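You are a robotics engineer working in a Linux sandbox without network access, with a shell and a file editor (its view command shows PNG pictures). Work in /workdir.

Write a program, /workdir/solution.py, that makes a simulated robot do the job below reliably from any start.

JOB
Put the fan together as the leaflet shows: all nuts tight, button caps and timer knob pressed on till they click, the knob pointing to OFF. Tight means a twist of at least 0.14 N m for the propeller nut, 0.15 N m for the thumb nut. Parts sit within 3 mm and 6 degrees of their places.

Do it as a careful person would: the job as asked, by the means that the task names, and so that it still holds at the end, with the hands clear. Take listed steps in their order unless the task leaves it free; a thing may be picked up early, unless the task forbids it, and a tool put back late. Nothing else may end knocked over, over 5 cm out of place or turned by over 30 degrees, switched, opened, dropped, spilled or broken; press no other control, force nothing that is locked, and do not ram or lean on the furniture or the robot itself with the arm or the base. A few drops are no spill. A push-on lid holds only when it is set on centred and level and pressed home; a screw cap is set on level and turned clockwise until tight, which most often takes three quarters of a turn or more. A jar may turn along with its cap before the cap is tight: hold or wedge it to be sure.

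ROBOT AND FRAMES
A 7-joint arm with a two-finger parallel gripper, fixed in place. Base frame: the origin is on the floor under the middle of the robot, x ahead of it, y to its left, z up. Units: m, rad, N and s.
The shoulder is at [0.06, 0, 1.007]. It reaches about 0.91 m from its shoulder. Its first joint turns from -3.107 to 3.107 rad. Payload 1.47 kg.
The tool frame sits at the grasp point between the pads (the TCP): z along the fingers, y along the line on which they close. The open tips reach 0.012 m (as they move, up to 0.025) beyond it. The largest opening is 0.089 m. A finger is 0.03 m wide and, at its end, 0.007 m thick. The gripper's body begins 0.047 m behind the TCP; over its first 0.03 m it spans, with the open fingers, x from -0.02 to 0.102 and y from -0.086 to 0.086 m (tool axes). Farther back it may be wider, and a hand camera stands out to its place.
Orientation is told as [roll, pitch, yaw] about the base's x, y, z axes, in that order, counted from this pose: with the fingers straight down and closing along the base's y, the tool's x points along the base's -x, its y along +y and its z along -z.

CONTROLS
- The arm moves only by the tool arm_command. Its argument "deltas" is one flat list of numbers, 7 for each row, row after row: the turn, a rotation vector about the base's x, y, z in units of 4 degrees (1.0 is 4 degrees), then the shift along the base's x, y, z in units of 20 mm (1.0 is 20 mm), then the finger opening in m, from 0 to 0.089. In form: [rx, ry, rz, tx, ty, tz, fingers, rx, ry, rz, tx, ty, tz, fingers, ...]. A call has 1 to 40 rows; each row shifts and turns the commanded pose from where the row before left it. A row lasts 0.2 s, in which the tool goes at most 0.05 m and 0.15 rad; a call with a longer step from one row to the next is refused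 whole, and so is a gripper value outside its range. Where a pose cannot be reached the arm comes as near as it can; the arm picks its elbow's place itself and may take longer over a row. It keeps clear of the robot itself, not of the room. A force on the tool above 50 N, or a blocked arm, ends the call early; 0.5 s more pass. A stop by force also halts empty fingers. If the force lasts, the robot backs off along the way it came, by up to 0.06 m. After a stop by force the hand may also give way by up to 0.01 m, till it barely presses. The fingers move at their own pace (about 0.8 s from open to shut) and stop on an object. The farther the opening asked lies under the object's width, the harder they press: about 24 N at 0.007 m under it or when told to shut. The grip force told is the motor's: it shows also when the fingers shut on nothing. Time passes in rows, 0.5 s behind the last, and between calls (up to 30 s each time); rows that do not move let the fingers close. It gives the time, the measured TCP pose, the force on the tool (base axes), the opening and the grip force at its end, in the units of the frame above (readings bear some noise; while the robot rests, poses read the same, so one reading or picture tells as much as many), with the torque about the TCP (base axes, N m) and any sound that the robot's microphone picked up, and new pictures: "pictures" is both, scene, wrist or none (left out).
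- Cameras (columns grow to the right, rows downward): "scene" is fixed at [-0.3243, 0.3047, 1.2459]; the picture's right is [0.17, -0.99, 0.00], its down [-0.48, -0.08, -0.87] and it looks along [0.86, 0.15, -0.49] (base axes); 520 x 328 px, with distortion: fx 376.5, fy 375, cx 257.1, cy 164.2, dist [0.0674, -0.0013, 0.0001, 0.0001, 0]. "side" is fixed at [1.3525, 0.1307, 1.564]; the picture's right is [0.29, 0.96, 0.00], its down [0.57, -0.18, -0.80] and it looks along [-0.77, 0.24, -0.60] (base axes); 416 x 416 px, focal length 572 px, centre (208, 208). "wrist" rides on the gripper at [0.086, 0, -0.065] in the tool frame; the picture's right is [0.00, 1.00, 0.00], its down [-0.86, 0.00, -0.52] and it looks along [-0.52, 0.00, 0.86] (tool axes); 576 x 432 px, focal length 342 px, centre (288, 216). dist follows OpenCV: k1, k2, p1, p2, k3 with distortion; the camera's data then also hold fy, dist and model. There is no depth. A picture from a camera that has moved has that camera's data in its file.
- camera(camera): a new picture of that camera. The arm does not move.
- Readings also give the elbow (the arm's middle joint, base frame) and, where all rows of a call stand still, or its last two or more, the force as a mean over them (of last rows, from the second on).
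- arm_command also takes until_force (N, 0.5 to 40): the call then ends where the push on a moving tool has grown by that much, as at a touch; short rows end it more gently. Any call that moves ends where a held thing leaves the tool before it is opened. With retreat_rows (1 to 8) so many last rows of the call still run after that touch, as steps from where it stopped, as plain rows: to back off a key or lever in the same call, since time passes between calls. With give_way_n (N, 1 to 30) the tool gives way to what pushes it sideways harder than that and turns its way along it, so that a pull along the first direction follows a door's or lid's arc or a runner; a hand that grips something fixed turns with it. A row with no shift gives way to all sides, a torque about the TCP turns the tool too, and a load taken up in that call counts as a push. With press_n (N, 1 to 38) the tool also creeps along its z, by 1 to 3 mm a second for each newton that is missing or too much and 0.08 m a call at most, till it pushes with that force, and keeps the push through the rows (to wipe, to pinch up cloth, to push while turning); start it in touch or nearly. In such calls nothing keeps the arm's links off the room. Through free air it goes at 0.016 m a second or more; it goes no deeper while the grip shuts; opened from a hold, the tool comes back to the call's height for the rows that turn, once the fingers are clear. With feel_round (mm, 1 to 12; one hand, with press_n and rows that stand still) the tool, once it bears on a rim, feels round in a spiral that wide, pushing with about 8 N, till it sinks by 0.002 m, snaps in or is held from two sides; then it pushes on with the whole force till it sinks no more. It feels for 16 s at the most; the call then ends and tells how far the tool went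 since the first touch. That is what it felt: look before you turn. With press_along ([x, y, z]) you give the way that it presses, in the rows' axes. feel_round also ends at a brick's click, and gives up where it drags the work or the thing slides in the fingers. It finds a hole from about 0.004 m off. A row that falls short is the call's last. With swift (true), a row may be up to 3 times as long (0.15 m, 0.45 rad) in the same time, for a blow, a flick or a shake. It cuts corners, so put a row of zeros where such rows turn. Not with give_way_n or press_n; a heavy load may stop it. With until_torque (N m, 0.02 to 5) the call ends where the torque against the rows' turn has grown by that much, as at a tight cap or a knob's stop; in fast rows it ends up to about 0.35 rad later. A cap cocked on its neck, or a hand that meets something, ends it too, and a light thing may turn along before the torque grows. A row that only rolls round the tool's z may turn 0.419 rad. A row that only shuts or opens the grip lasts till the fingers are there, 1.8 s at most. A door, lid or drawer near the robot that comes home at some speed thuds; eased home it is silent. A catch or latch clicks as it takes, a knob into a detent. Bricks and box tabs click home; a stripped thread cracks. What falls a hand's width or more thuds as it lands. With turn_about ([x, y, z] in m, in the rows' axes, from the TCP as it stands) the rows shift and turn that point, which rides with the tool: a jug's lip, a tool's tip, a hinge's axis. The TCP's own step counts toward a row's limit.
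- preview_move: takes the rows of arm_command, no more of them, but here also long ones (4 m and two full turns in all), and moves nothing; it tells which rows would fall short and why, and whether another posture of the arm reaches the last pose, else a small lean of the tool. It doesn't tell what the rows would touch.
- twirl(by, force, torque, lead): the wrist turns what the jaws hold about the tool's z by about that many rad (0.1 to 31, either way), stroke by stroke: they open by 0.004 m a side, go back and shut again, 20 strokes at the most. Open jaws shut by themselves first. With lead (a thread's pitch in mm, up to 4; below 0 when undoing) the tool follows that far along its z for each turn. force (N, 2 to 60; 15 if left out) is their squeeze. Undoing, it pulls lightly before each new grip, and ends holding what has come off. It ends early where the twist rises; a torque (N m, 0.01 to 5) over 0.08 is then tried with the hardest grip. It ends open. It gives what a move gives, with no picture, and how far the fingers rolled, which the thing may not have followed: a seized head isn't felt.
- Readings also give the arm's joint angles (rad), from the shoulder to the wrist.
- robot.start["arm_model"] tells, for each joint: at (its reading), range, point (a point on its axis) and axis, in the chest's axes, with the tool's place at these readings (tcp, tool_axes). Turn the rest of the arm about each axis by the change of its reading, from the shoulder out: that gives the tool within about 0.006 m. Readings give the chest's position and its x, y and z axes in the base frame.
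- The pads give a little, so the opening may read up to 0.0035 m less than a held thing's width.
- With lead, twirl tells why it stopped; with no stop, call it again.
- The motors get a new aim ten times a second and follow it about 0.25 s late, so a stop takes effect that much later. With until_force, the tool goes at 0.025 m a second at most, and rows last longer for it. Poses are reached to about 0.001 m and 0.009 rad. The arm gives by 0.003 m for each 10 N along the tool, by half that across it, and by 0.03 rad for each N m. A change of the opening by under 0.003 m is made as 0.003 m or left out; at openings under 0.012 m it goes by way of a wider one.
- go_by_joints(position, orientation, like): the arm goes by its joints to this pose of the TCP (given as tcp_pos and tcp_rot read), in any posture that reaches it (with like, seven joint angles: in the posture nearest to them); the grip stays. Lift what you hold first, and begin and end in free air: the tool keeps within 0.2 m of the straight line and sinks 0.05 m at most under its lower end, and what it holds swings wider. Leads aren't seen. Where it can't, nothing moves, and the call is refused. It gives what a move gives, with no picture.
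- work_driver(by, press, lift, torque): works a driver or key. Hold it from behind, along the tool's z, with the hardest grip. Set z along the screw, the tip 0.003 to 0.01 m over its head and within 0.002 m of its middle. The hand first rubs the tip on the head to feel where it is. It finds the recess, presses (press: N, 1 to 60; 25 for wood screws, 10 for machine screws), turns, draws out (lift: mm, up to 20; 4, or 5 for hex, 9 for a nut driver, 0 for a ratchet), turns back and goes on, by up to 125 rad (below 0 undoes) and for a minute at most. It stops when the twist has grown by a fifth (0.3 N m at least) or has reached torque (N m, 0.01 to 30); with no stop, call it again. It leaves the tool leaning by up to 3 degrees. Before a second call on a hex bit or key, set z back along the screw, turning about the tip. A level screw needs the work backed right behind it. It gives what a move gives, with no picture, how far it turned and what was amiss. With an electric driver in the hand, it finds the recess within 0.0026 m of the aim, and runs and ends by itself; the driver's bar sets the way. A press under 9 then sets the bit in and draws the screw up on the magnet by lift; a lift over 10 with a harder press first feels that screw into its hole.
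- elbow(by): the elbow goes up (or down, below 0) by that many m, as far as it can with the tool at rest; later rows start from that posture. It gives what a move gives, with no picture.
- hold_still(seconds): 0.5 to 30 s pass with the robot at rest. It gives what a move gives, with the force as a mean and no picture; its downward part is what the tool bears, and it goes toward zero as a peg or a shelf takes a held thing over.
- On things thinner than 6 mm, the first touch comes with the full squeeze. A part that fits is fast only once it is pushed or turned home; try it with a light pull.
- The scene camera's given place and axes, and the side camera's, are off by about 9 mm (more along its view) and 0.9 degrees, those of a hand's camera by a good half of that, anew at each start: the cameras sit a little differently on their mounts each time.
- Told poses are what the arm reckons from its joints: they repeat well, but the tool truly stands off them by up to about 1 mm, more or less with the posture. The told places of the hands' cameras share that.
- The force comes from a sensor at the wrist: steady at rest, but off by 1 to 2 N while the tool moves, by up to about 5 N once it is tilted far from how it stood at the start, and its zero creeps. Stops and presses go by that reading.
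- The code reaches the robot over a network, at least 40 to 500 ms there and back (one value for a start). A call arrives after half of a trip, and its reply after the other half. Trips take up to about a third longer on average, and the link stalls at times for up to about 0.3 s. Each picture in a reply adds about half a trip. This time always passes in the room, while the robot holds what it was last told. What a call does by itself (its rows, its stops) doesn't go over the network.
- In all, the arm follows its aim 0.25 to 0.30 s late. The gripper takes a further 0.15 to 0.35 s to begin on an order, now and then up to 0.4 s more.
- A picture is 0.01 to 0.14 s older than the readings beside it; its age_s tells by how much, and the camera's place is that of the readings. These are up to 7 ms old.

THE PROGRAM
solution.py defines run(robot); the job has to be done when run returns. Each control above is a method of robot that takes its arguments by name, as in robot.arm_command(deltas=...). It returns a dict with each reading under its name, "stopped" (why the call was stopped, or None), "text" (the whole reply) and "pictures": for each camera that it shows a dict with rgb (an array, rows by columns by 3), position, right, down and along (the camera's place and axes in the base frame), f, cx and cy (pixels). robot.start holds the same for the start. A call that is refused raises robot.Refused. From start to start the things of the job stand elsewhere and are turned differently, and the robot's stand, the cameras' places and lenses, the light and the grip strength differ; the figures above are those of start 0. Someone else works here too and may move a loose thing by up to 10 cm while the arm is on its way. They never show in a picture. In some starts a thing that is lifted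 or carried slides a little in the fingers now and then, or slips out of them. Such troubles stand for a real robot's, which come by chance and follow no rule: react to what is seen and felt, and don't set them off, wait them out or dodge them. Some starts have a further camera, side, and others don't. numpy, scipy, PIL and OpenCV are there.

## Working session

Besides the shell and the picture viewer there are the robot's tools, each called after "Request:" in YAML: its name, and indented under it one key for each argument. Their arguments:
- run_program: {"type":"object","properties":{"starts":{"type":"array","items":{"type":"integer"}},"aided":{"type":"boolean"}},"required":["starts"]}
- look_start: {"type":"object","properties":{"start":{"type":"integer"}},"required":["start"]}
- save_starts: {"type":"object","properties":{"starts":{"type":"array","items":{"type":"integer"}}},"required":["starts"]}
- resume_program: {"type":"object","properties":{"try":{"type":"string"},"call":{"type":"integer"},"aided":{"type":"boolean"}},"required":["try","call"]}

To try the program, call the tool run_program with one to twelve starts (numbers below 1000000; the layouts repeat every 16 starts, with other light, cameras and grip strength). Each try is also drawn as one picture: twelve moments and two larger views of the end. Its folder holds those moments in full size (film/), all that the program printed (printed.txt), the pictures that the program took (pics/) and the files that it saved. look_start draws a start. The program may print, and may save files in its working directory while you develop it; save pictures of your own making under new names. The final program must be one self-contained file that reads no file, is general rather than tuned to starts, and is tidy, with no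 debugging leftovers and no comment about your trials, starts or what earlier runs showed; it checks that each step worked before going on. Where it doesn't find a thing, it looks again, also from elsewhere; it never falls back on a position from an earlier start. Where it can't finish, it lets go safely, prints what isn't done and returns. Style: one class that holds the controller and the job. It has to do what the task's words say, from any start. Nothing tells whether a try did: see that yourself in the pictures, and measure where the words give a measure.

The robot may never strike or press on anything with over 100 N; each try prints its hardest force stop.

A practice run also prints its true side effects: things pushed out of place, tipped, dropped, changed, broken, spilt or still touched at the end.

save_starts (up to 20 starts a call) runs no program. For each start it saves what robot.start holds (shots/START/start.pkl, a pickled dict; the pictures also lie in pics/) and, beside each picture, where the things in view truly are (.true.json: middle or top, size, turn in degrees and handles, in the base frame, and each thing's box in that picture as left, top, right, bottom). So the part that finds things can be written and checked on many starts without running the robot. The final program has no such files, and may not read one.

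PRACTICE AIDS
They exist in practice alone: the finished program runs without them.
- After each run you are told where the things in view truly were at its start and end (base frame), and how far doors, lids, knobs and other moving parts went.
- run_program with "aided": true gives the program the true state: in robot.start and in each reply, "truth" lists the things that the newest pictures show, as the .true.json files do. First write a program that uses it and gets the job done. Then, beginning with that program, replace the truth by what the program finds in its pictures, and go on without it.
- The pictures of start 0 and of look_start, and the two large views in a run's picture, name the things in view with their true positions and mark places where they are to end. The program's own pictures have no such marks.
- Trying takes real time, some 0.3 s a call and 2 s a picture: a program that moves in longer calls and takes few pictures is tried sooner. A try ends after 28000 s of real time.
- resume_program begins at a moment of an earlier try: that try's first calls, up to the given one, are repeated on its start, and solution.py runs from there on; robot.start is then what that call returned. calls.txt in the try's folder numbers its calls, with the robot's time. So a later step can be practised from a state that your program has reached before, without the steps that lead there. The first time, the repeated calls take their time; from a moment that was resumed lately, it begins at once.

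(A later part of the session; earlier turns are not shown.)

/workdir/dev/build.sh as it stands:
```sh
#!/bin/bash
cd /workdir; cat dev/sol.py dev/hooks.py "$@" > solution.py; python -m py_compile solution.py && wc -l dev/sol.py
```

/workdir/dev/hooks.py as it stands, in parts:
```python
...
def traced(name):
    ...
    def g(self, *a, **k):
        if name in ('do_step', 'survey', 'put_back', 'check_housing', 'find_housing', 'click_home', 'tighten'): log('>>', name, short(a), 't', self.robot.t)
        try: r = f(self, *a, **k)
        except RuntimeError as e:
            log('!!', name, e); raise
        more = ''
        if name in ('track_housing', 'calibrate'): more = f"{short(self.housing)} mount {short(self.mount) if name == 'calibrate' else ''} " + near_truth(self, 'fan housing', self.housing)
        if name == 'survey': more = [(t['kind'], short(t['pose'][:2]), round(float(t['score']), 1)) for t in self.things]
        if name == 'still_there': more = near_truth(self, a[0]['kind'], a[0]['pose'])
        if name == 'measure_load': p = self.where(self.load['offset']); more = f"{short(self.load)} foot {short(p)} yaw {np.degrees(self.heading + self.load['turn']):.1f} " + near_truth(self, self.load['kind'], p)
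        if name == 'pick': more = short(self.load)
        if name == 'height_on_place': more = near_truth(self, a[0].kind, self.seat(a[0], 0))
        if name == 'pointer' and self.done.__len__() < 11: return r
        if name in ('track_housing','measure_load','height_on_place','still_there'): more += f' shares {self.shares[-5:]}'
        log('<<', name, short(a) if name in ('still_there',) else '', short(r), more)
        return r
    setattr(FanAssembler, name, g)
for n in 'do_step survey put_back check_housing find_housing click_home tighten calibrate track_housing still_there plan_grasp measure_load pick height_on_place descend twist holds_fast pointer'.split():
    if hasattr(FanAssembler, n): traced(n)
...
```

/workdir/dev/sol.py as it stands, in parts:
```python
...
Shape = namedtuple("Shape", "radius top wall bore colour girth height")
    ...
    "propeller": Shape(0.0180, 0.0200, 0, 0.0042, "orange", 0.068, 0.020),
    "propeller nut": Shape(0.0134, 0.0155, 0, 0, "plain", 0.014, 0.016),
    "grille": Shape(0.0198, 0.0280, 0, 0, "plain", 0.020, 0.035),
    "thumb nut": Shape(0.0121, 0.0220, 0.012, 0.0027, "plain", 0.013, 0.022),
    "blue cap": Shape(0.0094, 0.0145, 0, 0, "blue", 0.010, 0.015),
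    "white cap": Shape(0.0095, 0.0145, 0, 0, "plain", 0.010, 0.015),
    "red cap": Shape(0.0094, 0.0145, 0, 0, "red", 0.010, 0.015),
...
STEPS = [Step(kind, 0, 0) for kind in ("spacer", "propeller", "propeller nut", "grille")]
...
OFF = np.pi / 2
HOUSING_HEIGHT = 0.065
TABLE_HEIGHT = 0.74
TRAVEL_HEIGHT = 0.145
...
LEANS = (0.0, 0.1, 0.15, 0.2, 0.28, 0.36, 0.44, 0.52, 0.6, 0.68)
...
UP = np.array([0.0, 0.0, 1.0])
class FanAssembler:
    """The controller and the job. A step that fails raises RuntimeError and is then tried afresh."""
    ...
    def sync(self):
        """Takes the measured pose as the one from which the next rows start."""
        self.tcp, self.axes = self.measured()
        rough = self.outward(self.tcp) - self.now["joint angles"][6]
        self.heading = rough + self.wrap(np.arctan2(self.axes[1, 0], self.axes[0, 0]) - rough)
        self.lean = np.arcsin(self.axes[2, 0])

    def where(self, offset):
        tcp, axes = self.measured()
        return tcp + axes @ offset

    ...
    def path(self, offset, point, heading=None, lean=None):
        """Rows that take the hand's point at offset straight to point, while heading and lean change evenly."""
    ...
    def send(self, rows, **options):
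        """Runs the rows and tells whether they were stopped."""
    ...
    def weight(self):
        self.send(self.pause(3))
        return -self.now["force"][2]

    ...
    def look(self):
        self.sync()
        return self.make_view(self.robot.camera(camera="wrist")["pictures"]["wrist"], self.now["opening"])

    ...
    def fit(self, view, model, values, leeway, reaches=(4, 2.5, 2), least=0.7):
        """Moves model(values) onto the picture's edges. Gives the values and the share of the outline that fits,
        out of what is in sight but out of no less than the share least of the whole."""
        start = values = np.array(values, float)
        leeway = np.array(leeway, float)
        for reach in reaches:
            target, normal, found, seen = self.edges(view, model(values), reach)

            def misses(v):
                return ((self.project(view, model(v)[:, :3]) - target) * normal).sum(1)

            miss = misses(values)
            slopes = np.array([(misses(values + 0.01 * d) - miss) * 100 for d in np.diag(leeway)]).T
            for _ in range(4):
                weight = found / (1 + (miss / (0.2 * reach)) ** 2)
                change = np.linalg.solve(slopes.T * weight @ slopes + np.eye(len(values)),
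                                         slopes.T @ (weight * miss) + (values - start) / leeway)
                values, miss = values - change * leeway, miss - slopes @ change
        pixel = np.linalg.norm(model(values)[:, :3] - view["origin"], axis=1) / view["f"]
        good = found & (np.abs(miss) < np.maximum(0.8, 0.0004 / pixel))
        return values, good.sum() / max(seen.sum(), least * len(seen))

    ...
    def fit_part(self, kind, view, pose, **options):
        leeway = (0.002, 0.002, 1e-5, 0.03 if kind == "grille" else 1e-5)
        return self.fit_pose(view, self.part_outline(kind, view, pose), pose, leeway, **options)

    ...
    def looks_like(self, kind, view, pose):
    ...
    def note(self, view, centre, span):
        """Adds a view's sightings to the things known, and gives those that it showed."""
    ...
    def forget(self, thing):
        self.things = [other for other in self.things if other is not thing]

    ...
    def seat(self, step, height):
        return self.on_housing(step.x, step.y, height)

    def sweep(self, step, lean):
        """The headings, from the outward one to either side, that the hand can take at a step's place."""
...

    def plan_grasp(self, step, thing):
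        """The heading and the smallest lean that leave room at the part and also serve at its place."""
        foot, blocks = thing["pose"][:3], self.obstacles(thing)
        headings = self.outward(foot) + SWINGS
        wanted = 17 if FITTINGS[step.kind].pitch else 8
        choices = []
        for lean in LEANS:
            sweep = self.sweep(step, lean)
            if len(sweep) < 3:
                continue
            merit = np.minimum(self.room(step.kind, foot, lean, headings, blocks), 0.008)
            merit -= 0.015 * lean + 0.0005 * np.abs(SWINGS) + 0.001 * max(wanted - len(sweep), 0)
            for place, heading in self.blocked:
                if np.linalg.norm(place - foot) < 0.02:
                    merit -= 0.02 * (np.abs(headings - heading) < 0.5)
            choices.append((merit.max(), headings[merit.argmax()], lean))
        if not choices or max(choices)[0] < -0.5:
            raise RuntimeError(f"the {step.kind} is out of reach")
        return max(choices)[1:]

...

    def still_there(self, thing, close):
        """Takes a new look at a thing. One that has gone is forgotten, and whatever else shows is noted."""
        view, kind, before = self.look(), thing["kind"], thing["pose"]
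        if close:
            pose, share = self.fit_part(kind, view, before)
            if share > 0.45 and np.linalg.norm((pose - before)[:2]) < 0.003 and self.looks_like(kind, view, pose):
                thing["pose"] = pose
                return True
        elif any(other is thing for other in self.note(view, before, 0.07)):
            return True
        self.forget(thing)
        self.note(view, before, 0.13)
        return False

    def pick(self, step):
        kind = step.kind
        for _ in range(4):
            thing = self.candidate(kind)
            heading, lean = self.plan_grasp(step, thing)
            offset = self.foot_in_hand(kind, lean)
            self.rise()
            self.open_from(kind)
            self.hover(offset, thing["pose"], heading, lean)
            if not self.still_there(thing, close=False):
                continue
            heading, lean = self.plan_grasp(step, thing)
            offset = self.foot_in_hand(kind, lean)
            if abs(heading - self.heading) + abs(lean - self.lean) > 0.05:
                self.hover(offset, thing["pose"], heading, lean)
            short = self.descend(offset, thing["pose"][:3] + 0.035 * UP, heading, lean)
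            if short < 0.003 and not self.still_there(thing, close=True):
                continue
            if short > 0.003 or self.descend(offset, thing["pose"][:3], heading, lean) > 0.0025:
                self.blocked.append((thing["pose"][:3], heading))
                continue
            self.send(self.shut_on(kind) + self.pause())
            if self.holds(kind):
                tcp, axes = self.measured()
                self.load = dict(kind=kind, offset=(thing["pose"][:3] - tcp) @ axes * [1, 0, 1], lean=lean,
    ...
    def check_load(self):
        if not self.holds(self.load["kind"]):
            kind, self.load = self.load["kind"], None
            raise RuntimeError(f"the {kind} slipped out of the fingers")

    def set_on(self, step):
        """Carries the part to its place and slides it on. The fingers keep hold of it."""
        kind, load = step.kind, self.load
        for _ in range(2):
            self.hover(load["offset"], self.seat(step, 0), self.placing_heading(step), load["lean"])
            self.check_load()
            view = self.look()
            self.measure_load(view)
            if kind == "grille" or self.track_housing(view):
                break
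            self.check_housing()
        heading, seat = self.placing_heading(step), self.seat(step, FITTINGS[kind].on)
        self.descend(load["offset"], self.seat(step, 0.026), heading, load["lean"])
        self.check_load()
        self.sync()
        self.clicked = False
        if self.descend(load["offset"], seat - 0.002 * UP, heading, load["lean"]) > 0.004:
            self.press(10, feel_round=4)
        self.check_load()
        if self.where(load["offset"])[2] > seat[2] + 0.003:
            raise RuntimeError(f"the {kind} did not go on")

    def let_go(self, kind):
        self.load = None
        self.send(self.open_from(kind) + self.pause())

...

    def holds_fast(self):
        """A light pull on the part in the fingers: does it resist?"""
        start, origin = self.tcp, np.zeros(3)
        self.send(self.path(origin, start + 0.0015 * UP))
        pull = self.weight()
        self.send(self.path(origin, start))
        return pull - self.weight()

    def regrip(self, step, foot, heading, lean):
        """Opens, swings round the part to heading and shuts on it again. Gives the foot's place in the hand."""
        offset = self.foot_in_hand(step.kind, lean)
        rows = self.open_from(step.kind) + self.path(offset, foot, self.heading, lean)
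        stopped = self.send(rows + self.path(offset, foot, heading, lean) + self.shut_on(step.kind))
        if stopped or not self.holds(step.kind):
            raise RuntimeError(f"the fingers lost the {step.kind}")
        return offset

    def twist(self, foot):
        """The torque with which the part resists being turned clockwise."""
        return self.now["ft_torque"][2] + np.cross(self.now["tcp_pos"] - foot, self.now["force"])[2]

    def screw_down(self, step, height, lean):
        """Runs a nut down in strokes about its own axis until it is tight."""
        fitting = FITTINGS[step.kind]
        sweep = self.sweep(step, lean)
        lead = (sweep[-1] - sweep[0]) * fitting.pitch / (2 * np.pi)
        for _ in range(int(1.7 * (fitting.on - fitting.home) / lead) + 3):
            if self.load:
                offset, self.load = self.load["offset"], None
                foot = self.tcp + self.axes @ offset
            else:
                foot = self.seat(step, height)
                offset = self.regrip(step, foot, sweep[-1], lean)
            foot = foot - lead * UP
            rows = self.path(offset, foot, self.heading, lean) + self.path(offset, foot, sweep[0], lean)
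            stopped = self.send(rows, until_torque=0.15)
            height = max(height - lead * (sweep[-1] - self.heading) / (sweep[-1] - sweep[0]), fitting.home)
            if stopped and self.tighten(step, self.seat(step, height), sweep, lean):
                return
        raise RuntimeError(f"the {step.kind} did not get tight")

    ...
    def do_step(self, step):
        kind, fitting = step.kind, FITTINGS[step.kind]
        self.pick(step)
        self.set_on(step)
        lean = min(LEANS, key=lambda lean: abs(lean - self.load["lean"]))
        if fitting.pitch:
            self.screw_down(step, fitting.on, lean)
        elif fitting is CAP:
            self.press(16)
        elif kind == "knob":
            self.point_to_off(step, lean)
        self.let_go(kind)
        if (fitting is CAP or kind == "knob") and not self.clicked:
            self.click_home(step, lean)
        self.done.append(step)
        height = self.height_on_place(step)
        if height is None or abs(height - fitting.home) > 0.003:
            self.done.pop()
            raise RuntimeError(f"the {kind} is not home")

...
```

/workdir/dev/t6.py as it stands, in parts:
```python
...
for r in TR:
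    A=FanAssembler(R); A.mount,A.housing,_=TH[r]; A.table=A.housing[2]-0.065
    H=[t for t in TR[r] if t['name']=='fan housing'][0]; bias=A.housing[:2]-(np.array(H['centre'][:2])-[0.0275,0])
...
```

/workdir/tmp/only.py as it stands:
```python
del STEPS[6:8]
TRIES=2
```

```bash
cd /workdir && python - <<'EOF'
s=open('dev/sol.py').read()
def rep(a,b,n=1):
    global s
    assert s.count(a)>=1,a
    assert n==0 or s.count(a)==n,(a,s.count(a))
    s=s.replace(a,b)
rep('Shape(0.0134, 0.0155,','Shape(0.0134, 0.0120,')
rep('Shape(0.0094, 0.0145,','Shape(0.0094, 0.0130,',2)
rep('Shape(0.0095, 0.0145,','Shape(0.0095, 0.0134,')
rep('HOUSING_HEIGHT = 0.065\n','HOUSING_HEIGHT = 0.0655\n')
a=s.index('    def still_there'); b=s.index('    def pick(self')
s=s[:a]+'''    def still_there(self, thing):
        """Takes a new look at a thing from above. One that has gone is forgotten, and whatever else shows is noted."""
        view, before = self.look(), thing["pose"]
        if any(other is thing for other in self.note(view, before, 0.07)):
            return True
        self.forget(thing)
        self.note(view, before, 0.13)
        return False

    def seen_close(self, thing):
        """A last look from just over a thing. It may be hidden from there, so it is only doubted once."""
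        view, kind = self.look(), thing["kind"]
        pose, share = self.fit_part(kind, view, thing["pose"])
        if share > 0.5 and np.linalg.norm((pose - thing["pose"])[:2]) < 0.003 and self.looks_like(kind, view, pose):
            thing["pose"] = pose
            return True
        thing["doubts"] = thing.get("doubts", 0) + 1
        return thing["doubts"] > 1

'''+s[b:]
rep('self.still_there(thing, close=False)','self.still_there(thing)')
rep('self.still_there(thing, close=True)','self.seen_close(thing)')
rep('for _ in range(4):\n            thing = self.candidate','for _ in range(6):\n            thing = self.candidate')
a=s.index('    def holds_fast'); b=s.index('    def regrip')
s=s[:a]+'''    def holds_fast(self):
        """A light pull on the part in the fingers: does it resist?"""
        start, origin = self.tcp, np.zeros(3)
        for lift in np.arange(1, 6) * 0.001:
            self.send(self.path(origin, start + lift * UP))
            if self.weight() > self.load["weight"] + 2.5:
                self.send(self.path(origin, start))
                return True
        return False

    def start_thread(self, step):
        """Gives the nut its first turn before the fingers let go of it."""
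        load = self.load
        foot = self.tcp + self.axes @ load["offset"]
        self.send(self.path(load["offset"], foot, self.sweep(step, load["lean"])[0], load["lean"]),
                  press_n=4, press_along=[0, 0, -1])
        self.check_load()
        if step.kind == "propeller nut" and not self.holds_fast():
            raise RuntimeError(f"the thread of the {step.kind} did not catch")

'''+s[b:]
rep('''            if self.load:
                offset, self.load = self.load["offset"], None
                foot = self.tcp + self.axes @ offset
            else:
                foot = self.seat(step, height)
                offset = self.regrip(step, foot, sweep[-1], lean)
            foot = foot - lead * UP
''','''            offset = self.regrip(step, self.seat(step, height), sweep[-1], lean)
            foot = self.seat(step, height - lead)
''')
rep('''        self.check_load()
        self.sync()
        self.clicked = False
''','''        load["weight"] = self.weight()
        self.check_load()
        self.sync()
        self.clicked = False
''')
rep('''        lean = min(LEANS, key=lambda lean: abs(lean - self.load["lean"]))
        if fitting.pitch:
            self.screw_down(step, fitting.on, lean)
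''','''        lean = max(LEANS, key=lambda lean: len(self.sweep(step, lean)) * (1 if lean else 2) - 20 * lean)
        if fitting.pitch:
            self.start_thread(step)
            height = self.where(self.load["offset"])[2] - self.housing[2]
            self.let_go(kind)
            self.screw_down(step, np.clip(height, fitting.home, fitting.on), lean)
''')
open('dev/sol.py','w').write(s)
h=open('dev/hooks.py').read()
h=h.replace("if name == 'still_there': more","if name in ('still_there','seen_close'): more").replace("'still_there'): more += f","'still_there','seen_close'): more += f").replace("if name in ('still_there',) else","if name in ('still_there','seen_close') else").replace("holds_fast pointer'","holds_fast pointer seen_close'")
h=h.replace("'click_home', 'tighten'): log","'click_home', 'tighten', 'screw_down', 'start_thread'): log").replace("pointer seen_close'","pointer seen_close screw_down start_thread'")
open('dev/hooks.py','w').write(h)
EOF
sed -i 's/A.table=A.housing\[2\]-0.065/A.table=A.housing[2]-HOUSING_HEIGHT/' dev/off.py dev/t6.py; python dev/t6.py
python - <<'EOF'
import sys,pickle; sys.path.insert(0,'/workdir/dev')
import os; os.chdir('/workdir')
from sol import *
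class R: start=pickle.load(open('shots/0/start.pkl','rb'))
TH=pickle.load(open('tmp/things.pkl','rb'))
for r in TH:
    A=FanAssembler(R); A.mount,A.housing,A.things=TH[r]; A.table=A.housing[2]-0.0655
    out=[]
    for st in STEPS:
        if st.kind in('propeller nut','thumb nut','knob','red cap'):
            lean=max(LEANS, key=lambda lean: len(A.sweep(st, lean)) * (1 if lean else 2) - 20 * lean)
            out.append((lean,len(A.sweep(st,lean))))
        A.done.append(st)
    print(r[-2:],A.housing[:2].round(2),out)
EOF
```

```text
spacer 168 dz mm 0.20 icpt 0.19 dr -0.21 dr vs tan [-0.251 -0.061] res 0.62
thumb nut 492 dz mm -0.10 icpt -0.04 dr -0.15 dr vs tan [-0.444  0.079] res 0.58
red cap 179 dz mm -0.01 icpt 0.09 dr 0.03 dr vs tan [-0.047  0.054] res 0.59
white cap 158 dz mm 0.46 icpt 0.30 dr 0.08 dr vs tan [0.038 0.06 ] res 0.71
blue cap 190 dz mm 0.06 icpt 0.05 dr 0.06 dr vs tan [0.07  0.023] res 0.52
propeller nut 168 dz mm -0.05 icpt 0.05 dr 0.14 dr vs tan [-0.014  0.159] res 0.61
knob 138 dz mm -0.09 icpt 0.20 dr -0.30 dr vs tan [-0.483 -0.028] res 0.59
16 [0.28 0.56] [(0.0, 49), (0.0, 49), (0.0, 49), (0.0, 49), (0.0, 49), (0.2, 39), (0.28, 16)]
17 [0.29 0.67] [(0.0, 49), (0.0, 49), (0.68, 19), (0.0, 49), (0.52, 23), (0.36, 15), (0.0, 0)]
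18 [0.23 0.56] [(0.0, 49), (0.0, 49), (0.0, 49), (0.0, 49), (0.0, 49), (0.2, 40), (0.0, 19)]
19 [0.29 0.57] [(0.0, 49), (0.0, 49), (0.0, 49), (0.0, 49), (0.0, 49), (0.2, 39), (0.28, 16)]
20 [0.23 0.62] [(0.0, 49), (0.0, 49), (0.44, 27), (0.0, 49), (0.0, 49), (0.0, 16), (0.28, 14)]
21 [0.33 0.57] [(0.0, 49), (0.0, 49), (0.36, 27), (0.0, 49), (0.0, 49), (0.0, 15), (0.28, 12)]
22 [0.24 0.56] [(0.0, 49), (0.0, 49), (0.0, 49), (0.0, 49), (0.0, 49), (0.2, 40), (0.0, 19)]
23 [0.33 0.57] [(0.0, 49), (0.0, 49), (0.36, 27), (0.0, 49), (0.0, 49), (0.0, 15), (0.28, 12)]
24 [0.34 0.61] [(0.0, 49), (0.0, 49), (0.52, 21), (0.0, 49), (0.15, 25), (0.2, 21), (0.36, 8)]
25 [0.24 0.51] [(0.0, 49), (0.0, 49), (0.0, 49), (0.0, 49), (0.0, 49), (0.2, 39), (0.0, 19)]
26 [0.28 0.57] [(0.0, 49), (0.0, 49), (0.0, 49), (0.0, 49), (0.0, 49), (0.2, 39), (0.28, 16)]
27 [0.34 0.57] [(0.0, 49), (0.0, 49), (0.36, 27), (0.0, 49), (0.0, 49), (0.0, 15), (0.28, 12)]
28 [0.29 0.61] [(0.0, 49), (0.0, 49), (0.52, 25), (0.0, 49), (0.1, 31), (0.2, 31), (0.28, 11)]
29 [0.18 0.62] [(0.0, 49), (0.0, 49), (0.2, 27), (0.0, 49), (0.0, 49), (0.2, 40), (0.28, 17)]
30 [0.28 0.52] [(0.0, 49), (0.0, 49), (0.0, 49), (0.0, 49), (0.0, 49), (0.2, 39), (0.0, 20)]
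31 [0.34 0.62] [(0.0, 49), (0.0, 49), (0.52, 21), (0.0, 49), (0.28, 27), (0.2, 21), (0.44, 9)]
```

```bash
cd /workdir && python - <<'EOF'
s=open('dev/sol.py').read()
s=s.replace('''        lean = max(LEANS, key=lambda lean: len(self.sweep(step, lean)) * (1 if lean else 2) - 20 * lean)
''','''        lean = self.working_lean(step)
''')
s=s.replace('''    def plan_grasp(self''','''    def working_lean(self, step):
        """The lean that gives long strokes at a step's place. An upright hand rolls fastest."""
        return max(LEANS, key=lambda lean: len(self.sweep(step, lean)) * (1.1 - lean if lean else 2))

    def plan_grasp(self''')
open('dev/sol.py','w').write(s)
EOF
python - <<'EOF'
import sys,pickle; sys.path.insert(0,'/workdir/dev')
import os; os.chdir('/workdir')
from sol import *
class R: start=pickle.load(open('shots/0/start.pkl','rb'))
TH=pickle.load(open('tmp/things.pkl','rb'))
for r in TH:
    if r[-2:] not in ('17','24','31','16','28'): continue
    A=FanAssembler(R); A.mount,A.housing,A.things=TH[r]; A.table=A.housing[2]-0.0655
    out=[]
    for st in STEPS:
        if st.kind in('thumb nut','knob','red cap'):
            lean=A.working_lean(st)
            print(r[-2:],st,lean,[len(A.sweep(st,l)) for l in LEANS])
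        A.done.append(st)
EOF
echo "TRIES=2" > tmp/only.py; dev/build.sh tmp/only.py
```

```text
16 Step(kind='thumb nut', x=-0.071, y=-0.071) 0.0 [49, 49, 49, 49, 49, 49, 49, 49, 49, 49]
16 Step(kind='thumb nut', x=0.071, y=0.071) 0.0 [49, 33, 31, 31, 31, 31, 31, 31, 31, 31]
16 Step(kind='thumb nut', x=0.071, y=-0.071) 0.0 [49, 49, 49, 49, 49, 49, 49, 49, 49, 47]
16 Step(kind='thumb nut', x=-0.071, y=0.071) 0.0 [49, 49, 49, 49, 45, 41, 39, 37, 37, 35]
16 Step(kind='red cap', x=0.116, y=0.002) 0.2 [16, 18, 20, 39, 18, 18, 18, 18, 18, 18]
16 Step(kind='knob', x=0.116, y=0.052) 0.28 [0, 11, 11, 11, 16, 16, 16, 16, 16, 16]
17 Step(kind='thumb nut', x=-0.071, y=-0.071) 0.0 [49, 49, 49, 49, 49, 49, 47, 45, 43, 41]
17 Step(kind='thumb nut', x=0.071, y=0.071) 0.52 [0, 0, 0, 0, 0, 3, 13, 15, 17, 19]
17 Step(kind='thumb nut', x=0.071, y=-0.071) 0.0 [49, 49, 49, 47, 41, 39, 37, 37, 35, 35]
17 Step(kind='thumb nut', x=-0.071, y=0.071) 0.36 [0, 0, 0, 7, 17, 19, 21, 23, 23, 25]
17 Step(kind='red cap', x=0.116, y=0.002) 0.36 [0, 0, 0, 11, 13, 15, 16, 16, 17, 17]
17 Step(kind='knob', x=0.116, y=0.052) 0.44 [0, 0, 0, 0, 0, 3, 8, 9, 10, 11]
24 Step(kind='thumb nut', x=-0.071, y=-0.071) 0.0 [49, 49, 49, 49, 49, 49, 49, 49, 47, 45]
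24 Step(kind='thumb nut', x=0.071, y=0.071) 0.44 [0, 0, 0, 0, 9, 15, 19, 21, 21, 23]
24 Step(kind='thumb nut', x=0.071, y=-0.071) 0.0 [49, 49, 49, 49, 49, 43, 41, 39, 37, 37]
24 Step(kind='thumb nut', x=-0.071, y=0.071) 0.15 [0, 21, 25, 25, 27, 27, 29, 29, 29, 29]
24 Step(kind='red cap', x=0.116, y=0.002) 0.2 [0, 3, 13, 21, 15, 16, 17, 17, 17, 17]
24 Step(kind='knob', x=0.116, y=0.052) 0.44 [0, 0, 0, 0, 4, 8, 9, 10, 11, 12]
28 Step(kind='thumb nut', x=-0.071, y=-0.071) 0.0 [49, 49, 49, 49, 49, 49, 49, 49, 49, 47]
28 Step(kind='thumb nut', x=0.071, y=0.071) 0.28 [0, 0, 0, 11, 19, 21, 23, 25, 25, 25]
28 Step(kind='thumb nut', x=0.071, y=-0.071) 0.0 [49, 49, 49, 49, 49, 49, 47, 43, 41, 41]
28 Step(kind='thumb nut', x=-0.071, y=0.071) 0.1 [0, 31, 31, 31, 31, 31, 31, 31, 31, 31]
28 Step(kind='red cap', x=0.116, y=0.002) 0.2 [0, 19, 19, 31, 17, 19, 19, 19, 19, 17]
28 Step(kind='knob', x=0.116, y=0.052) 0.28 [0, 0, 0, 5, 11, 11, 12, 13, 14, 14]
31 Step(kind='thumb nut', x=-0.071, y=-0.071) 0.0 [49, 49, 49, 49, 49, 49, 49, 49, 47, 45]
31 Step(kind='thumb nut', x=0.071, y=0.071) 0.44 [0, 0, 0, 0, 9, 15, 19, 21, 21, 23]
31 Step(kind='thumb nut', x=0.071, y=-0.071) 0.0 [49, 49, 49, 49, 47, 43, 41, 39, 37, 37]
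31 Step(kind='thumb nut', x=-0.071, y=0.071) 0.2 [0, 19, 23, 25, 27, 27, 29, 29, 29, 29]
31 Step(kind='red cap', x=0.116, y=0.002) 0.2 [0, 0, 12, 21, 15, 16, 16, 17, 17, 17]
31 Step(kind='knob', x=0.116, y=0.052) 0.44 [0, 0, 0, 0, 3, 7, 9, 10, 11, 12]
964 dev/sol.py
```

Request:
run_program:
  starts: [16,17,18,24]
  aided: true

```text
start 16: the program ran to its end; ended at 1088 s after 422 calls; force stops 0; side effects: none; picture: runs/028_start16/film.png
truly, at the start (base frame, m): shaft spacer middle [0.297, 0.386, 0.745], turned 95.0 degrees; orange propeller middle [0.645, 0.419, 0.75], turned 39.0 degrees; front grille middle [0.55, 0.613, 0.757], turned 0.0 degrees; propeller nut middle [0.393, 0.44, 0.748], turned -11.0 degrees; thumb nut middle [0.141, 0.346, 0.751], turned -76.0 degrees; thumb nut middle [0.111, 0.423, 0.751], turned -170.0 degrees; thumb nut middle [0.336, 0.437, 0.751], turned 101.0 degrees; thumb nut middle [0.193, 0.384, 0.751], turned 174.0 degrees; red button cap middle [0.257, 0.37, 0.747], turned -173.0 degrees; white button cap middle [0.143, 0.483, 0.747], turned 65.0 degrees; blue button cap middle [0.469, 0.465, 0.747], turned 134.0 degrees; timer knob middle [0.438, 0.382, 0.749], turned 83.0 degrees
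truly, at the end (base frame, m): shaft spacer middle [0.285, 0.562, 0.773], turned 104.0 degrees; orange propeller middle [0.283, 0.563, 0.788], turned 73.0 degrees; front grille middle [0.284, 0.562, 0.823], turned 0.0 degrees; propeller nut middle [0.285, 0.562, 0.806], turned -157.0 degrees; thumb nut middle [0.213, 0.632, 0.821], turned 22.0 degrees; thumb nut middle [0.355, 0.633, 0.821], turned -84.0 degrees; thumb nut middle [0.214, 0.49, 0.821], turned -162.0 degrees; thumb nut middle [0.356, 0.491, 0.821], turned -86.0 degrees; red button cap middle [0.401, 0.564, 0.816], turned -160.0 degrees; white button cap middle [0.401, 0.529, 0.816], turned -9.0 degrees; blue button cap middle [0.401, 0.494, 0.816], turned -157.0 degrees; timer knob middle [0.4, 0.614, 0.818], turned -9.0 degrees; fan housing middle [0.312, 0.562, 0.781], turned 0.0 degrees; leaflet middle [0.384, 0.795, 0.873], turned 0.0 degrees; glass chimney middle [0.095, 0.63, 0.802], turned 0.0 degrees; smoke cap middle [0.09, 0.49, 0.754], turned 0.0 degrees
the thumb nut does not lie straight in the fingers
done 12 sim 1087.8 real 1452

start 17: the program ran to its end; ended at 348 s after 165 calls; force stops 0; side effects: none; picture: runs/028_start17/film.png
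truly, at the start (base frame, m): shaft spacer middle [0.262, 0.456, 0.745], turned -172.0 degrees; orange propeller middle [0.638, 0.484, 0.75], turned -105.0 degrees; front grille middle [0.554, 0.686, 0.757], turned 2.0 degrees; propeller nut middle [0.093, 0.481, 0.748], turned -150.0 degrees; thumb nut middle [0.509, 0.467, 0.751], turned -148.0 degrees; thumb nut middle [0.139, 0.65, 0.751], turned 141.0 degrees; thumb nut middle [0.355, 0.439, 0.751], turned 80.0 degrees; thumb nut middle [0.169, 0.508, 0.751], turned -109.0 degrees; red button cap middle [0.283, 0.537, 0.747], turned 9.0 degrees; white button cap middle [0.468, 0.556, 0.747], turned 17.0 degrees; blue button cap middle [0.15, 0.583, 0.747], turned 166.0 degrees; timer knob middle [0.397, 0.514, 0.749], turned -111.0 degrees; filler cap middle [0.045, 0.51, 0.748], turned 0.0 degrees; smoke cap middle [0.09, 0.59, 0.754], turned 0.0 degrees; cork seal middle [-0.025, 0.51, 0.744], turned 0.0 degrees; fan housing middle [0.313, 0.665, 0.781], turned 0.0 degrees
truly, at the end (base frame, m): shaft spacer middle [0.285, 0.666, 0.773], turned -168.0 degrees; orange propeller middle [0.287, 0.666, 0.788], turned -73.0 degrees; front grille middle [0.285, 0.666, 0.823], turned -1.0 degrees; propeller nut middle [0.285, 0.666, 0.806], turned -8.0 degrees; thumb nut middle [0.509, 0.467, 0.751], turned -148.0 degrees; thumb nut middle [0.139, 0.65, 0.751], turned 141.0 degrees; thumb nut middle [0.355, 0.439, 0.751], turned 80.0 degrees; thumb nut middle [0.169, 0.509, 0.751], turned -110.0 degrees; red button cap middle [0.283, 0.537, 0.747], turned 9.0 degrees; white button cap middle [0.468, 0.556, 0.747], turned 17.0 degrees; blue button cap middle [0.15, 0.583, 0.747], turned 166.0 degrees; timer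 knob middle [0.397, 0.514, 0.749], turned -111.0 degrees; smoke cap middle [0.09, 0.59, 0.754], turned 0.0 degrees; filler cap middle [0.045, 0.51, 0.748], turned 0.0 degrees; cork seal middle [-0.025, 0.51, 0.744], turned 0.0 degrees; glass chimney middle [0.095, 0.73, 0.802], turned 0.0 degrees
the thumb nut does not lie straight in the fingers
the thumb nut does not lie straight in the fingers
Not done: thumb nut, thumb nut, thumb nut, thumb nut, blue cap, white cap, red cap, knob - the thumb nut does not lie straight in the fingers
done 4 sim 348.2 real 376

start 18: the program ran to its end; ended at 939 s after 402 calls; force stops 0; side effects: none; picture: runs/028_start18/film.png
truly, at the start (base frame, m): shaft spacer middle [0.06, 0.371, 0.745], turned 87.0 degrees; orange propeller middle [0.542, 0.419, 0.75], turned 80.0 degrees; front grille middle [0.5, 0.613, 0.757], turned 0.0 degrees; propeller nut middle [0.054, 0.422, 0.748], turned 26.0 degrees; thumb nut middle [0.152, 0.342, 0.751], turned -89.0 degrees; thumb nut middle [0.107, 0.505, 0.751], turned 101.0 degrees; thumb nut middle [0.126, 0.424, 0.751], turned 158.0 degrees; thumb nut middle [0.228, 0.364, 0.751], turned -6.0 degrees; red button cap middle [0.418, 0.424, 0.747], turned 156.0 degrees; white button cap middle [0.433, 0.49, 0.747], turned 14.0 degrees; blue button cap middle [0.259, 0.425, 0.747], turned 22.0 degrees; timer knob middle [0.398, 0.374, 0.749], turned 71.0 degrees; fan housing middle [0.263, 0.565, 0.781], turned 0.0 degrees; smoke cap middle [0.04, 0.49, 0.754], turned 0.0 degrees; glass chimney middle [0.045, 0.63, 0.802], turned 0.0 degrees; leaflet middle [0.335, 0.794, 0.873], turned 0.0 degrees
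truly, at the end (base frame, m): shaft spacer middle [0.236, 0.564, 0.773], turned 69.0 degrees; orange propeller middle [0.233, 0.564, 0.788], turned 111.0 degrees; front grille middle [0.236, 0.565, 0.823], turned -1.0 degrees; propeller nut middle [0.236, 0.564, 0.806], turned 176.0 degrees; thumb nut middle [0.305, 0.492, 0.821], turned 0.0 degrees; thumb nut middle [0.308, 0.634, 0.821], turned 105.0 degrees; thumb nut middle [0.163, 0.494, 0.821], turned -105.0 degrees; thumb nut middle [0.166, 0.636, 0.821], turned 111.0 degrees; red button cap middle [0.352, 0.564, 0.816], turned -180.0 degrees; white button cap middle [0.351, 0.529, 0.816], turned 52.0 degrees; blue button cap middle [0.35, 0.494, 0.816], turned -17.0 degrees; timer knob middle [0.353, 0.614, 0.818], turned -11.0 degrees; fan housing middle [0.263, 0.564, 0.781], turned -1.0 degrees; leaflet middle [0.335, 0.794, 0.873], turned 0.0 degrees; glass chimney middle [0.045, 0.63, 0.802], turned 0.0 degrees; smoke cap middle [0.04, 0.49, 0.754], turned 0.0 degrees
the thumb nut does not lie straight in the fingers
done 12 sim 938.9 real 1308

start 24: the program ran to its end; ended at 756 s after 267 calls; force stops 0; side effects: none; picture: runs/028_start24/film.png
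truly, at the start (base frame, m): shaft spacer middle [0.429, 0.429, 0.745], turned -5.0 degrees; orange propeller middle [0.65, 0.478, 0.75], turned -74.0 degrees; front grille middle [0.6, 0.663, 0.757], turned 0.0 degrees; propeller nut middle [0.525, 0.457, 0.748], turned -4.0 degrees; thumb nut middle [0.314, 0.409, 0.751], turned -10.0 degrees; thumb nut middle [0.198, 0.561, 0.751], turned 35.0 degrees; thumb nut middle [0.357, 0.436, 0.751], turned 178.0 degrees; thumb nut middle [0.286, 0.458, 0.751], turned -85.0 degrees; red button cap middle [0.235, 0.453, 0.747], turned 84.0 degrees; white button cap middle [0.48, 0.468, 0.747], turned -71.0 degrees; blue button cap middle [0.354, 0.486, 0.747], turned 35.0 degrees; timer knob middle [0.408, 0.485, 0.749], turned 84.0 degrees; smoke cap middle [0.14, 0.54, 0.754], turned 0.0 degrees; glass chimney middle [0.145, 0.68, 0.802], turned 0.0 degrees; filler cap middle [0.095, 0.46, 0.748], turned 0.0 degrees; fan housing middle [0.363, 0.615, 0.781], turned 0.0 degrees
truly, at the end (base frame, m): shaft spacer middle [0.334, 0.615, 0.773], turned 12.0 degrees; orange propeller middle [0.335, 0.616, 0.788], turned -46.0 degrees; front grille middle [0.334, 0.616, 0.823], turned 0.0 degrees; propeller nut middle [0.333, 0.615, 0.806], turned -158.0 degrees; thumb nut middle [0.314, 0.41, 0.751], turned -9.0 degrees; thumb nut middle [0.262, 0.544, 0.821], turned 177.0 degrees; thumb nut middle [0.404, 0.686, 0.821], turned -154.0 degrees; thumb nut middle [0.286, 0.458, 0.751], turned -85.0 degrees; red button cap middle [0.235, 0.453, 0.747], turned 84.0 degrees; white button cap middle [0.48, 0.468, 0.747], turned -71.0 degrees; blue button cap middle [0.354, 0.486, 0.747], turned 35.0 degrees; timer knob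 middle [0.408, 0.485, 0.749], turned 84.0 degrees; fan housing middle [0.361, 0.615, 0.781], turned 0.0 degrees; smoke cap middle [0.14, 0.54, 0.754], turned 0.0 degrees; filler cap middle [0.095, 0.46, 0.748], turned 0.0 degrees; glass chimney middle [0.145, 0.68, 0.802], turned 0.0 degrees
the thumb nut does not lie straight in the fingers
the thumb nut does not lie straight in the fingers
the thumb nut does not lie straight in the fingers
Not done: thumb nut, thumb nut, blue cap, white cap, red cap, knob - the thumb nut does not lie straight in the fingers
done 6 sim 755.5 real 978
```

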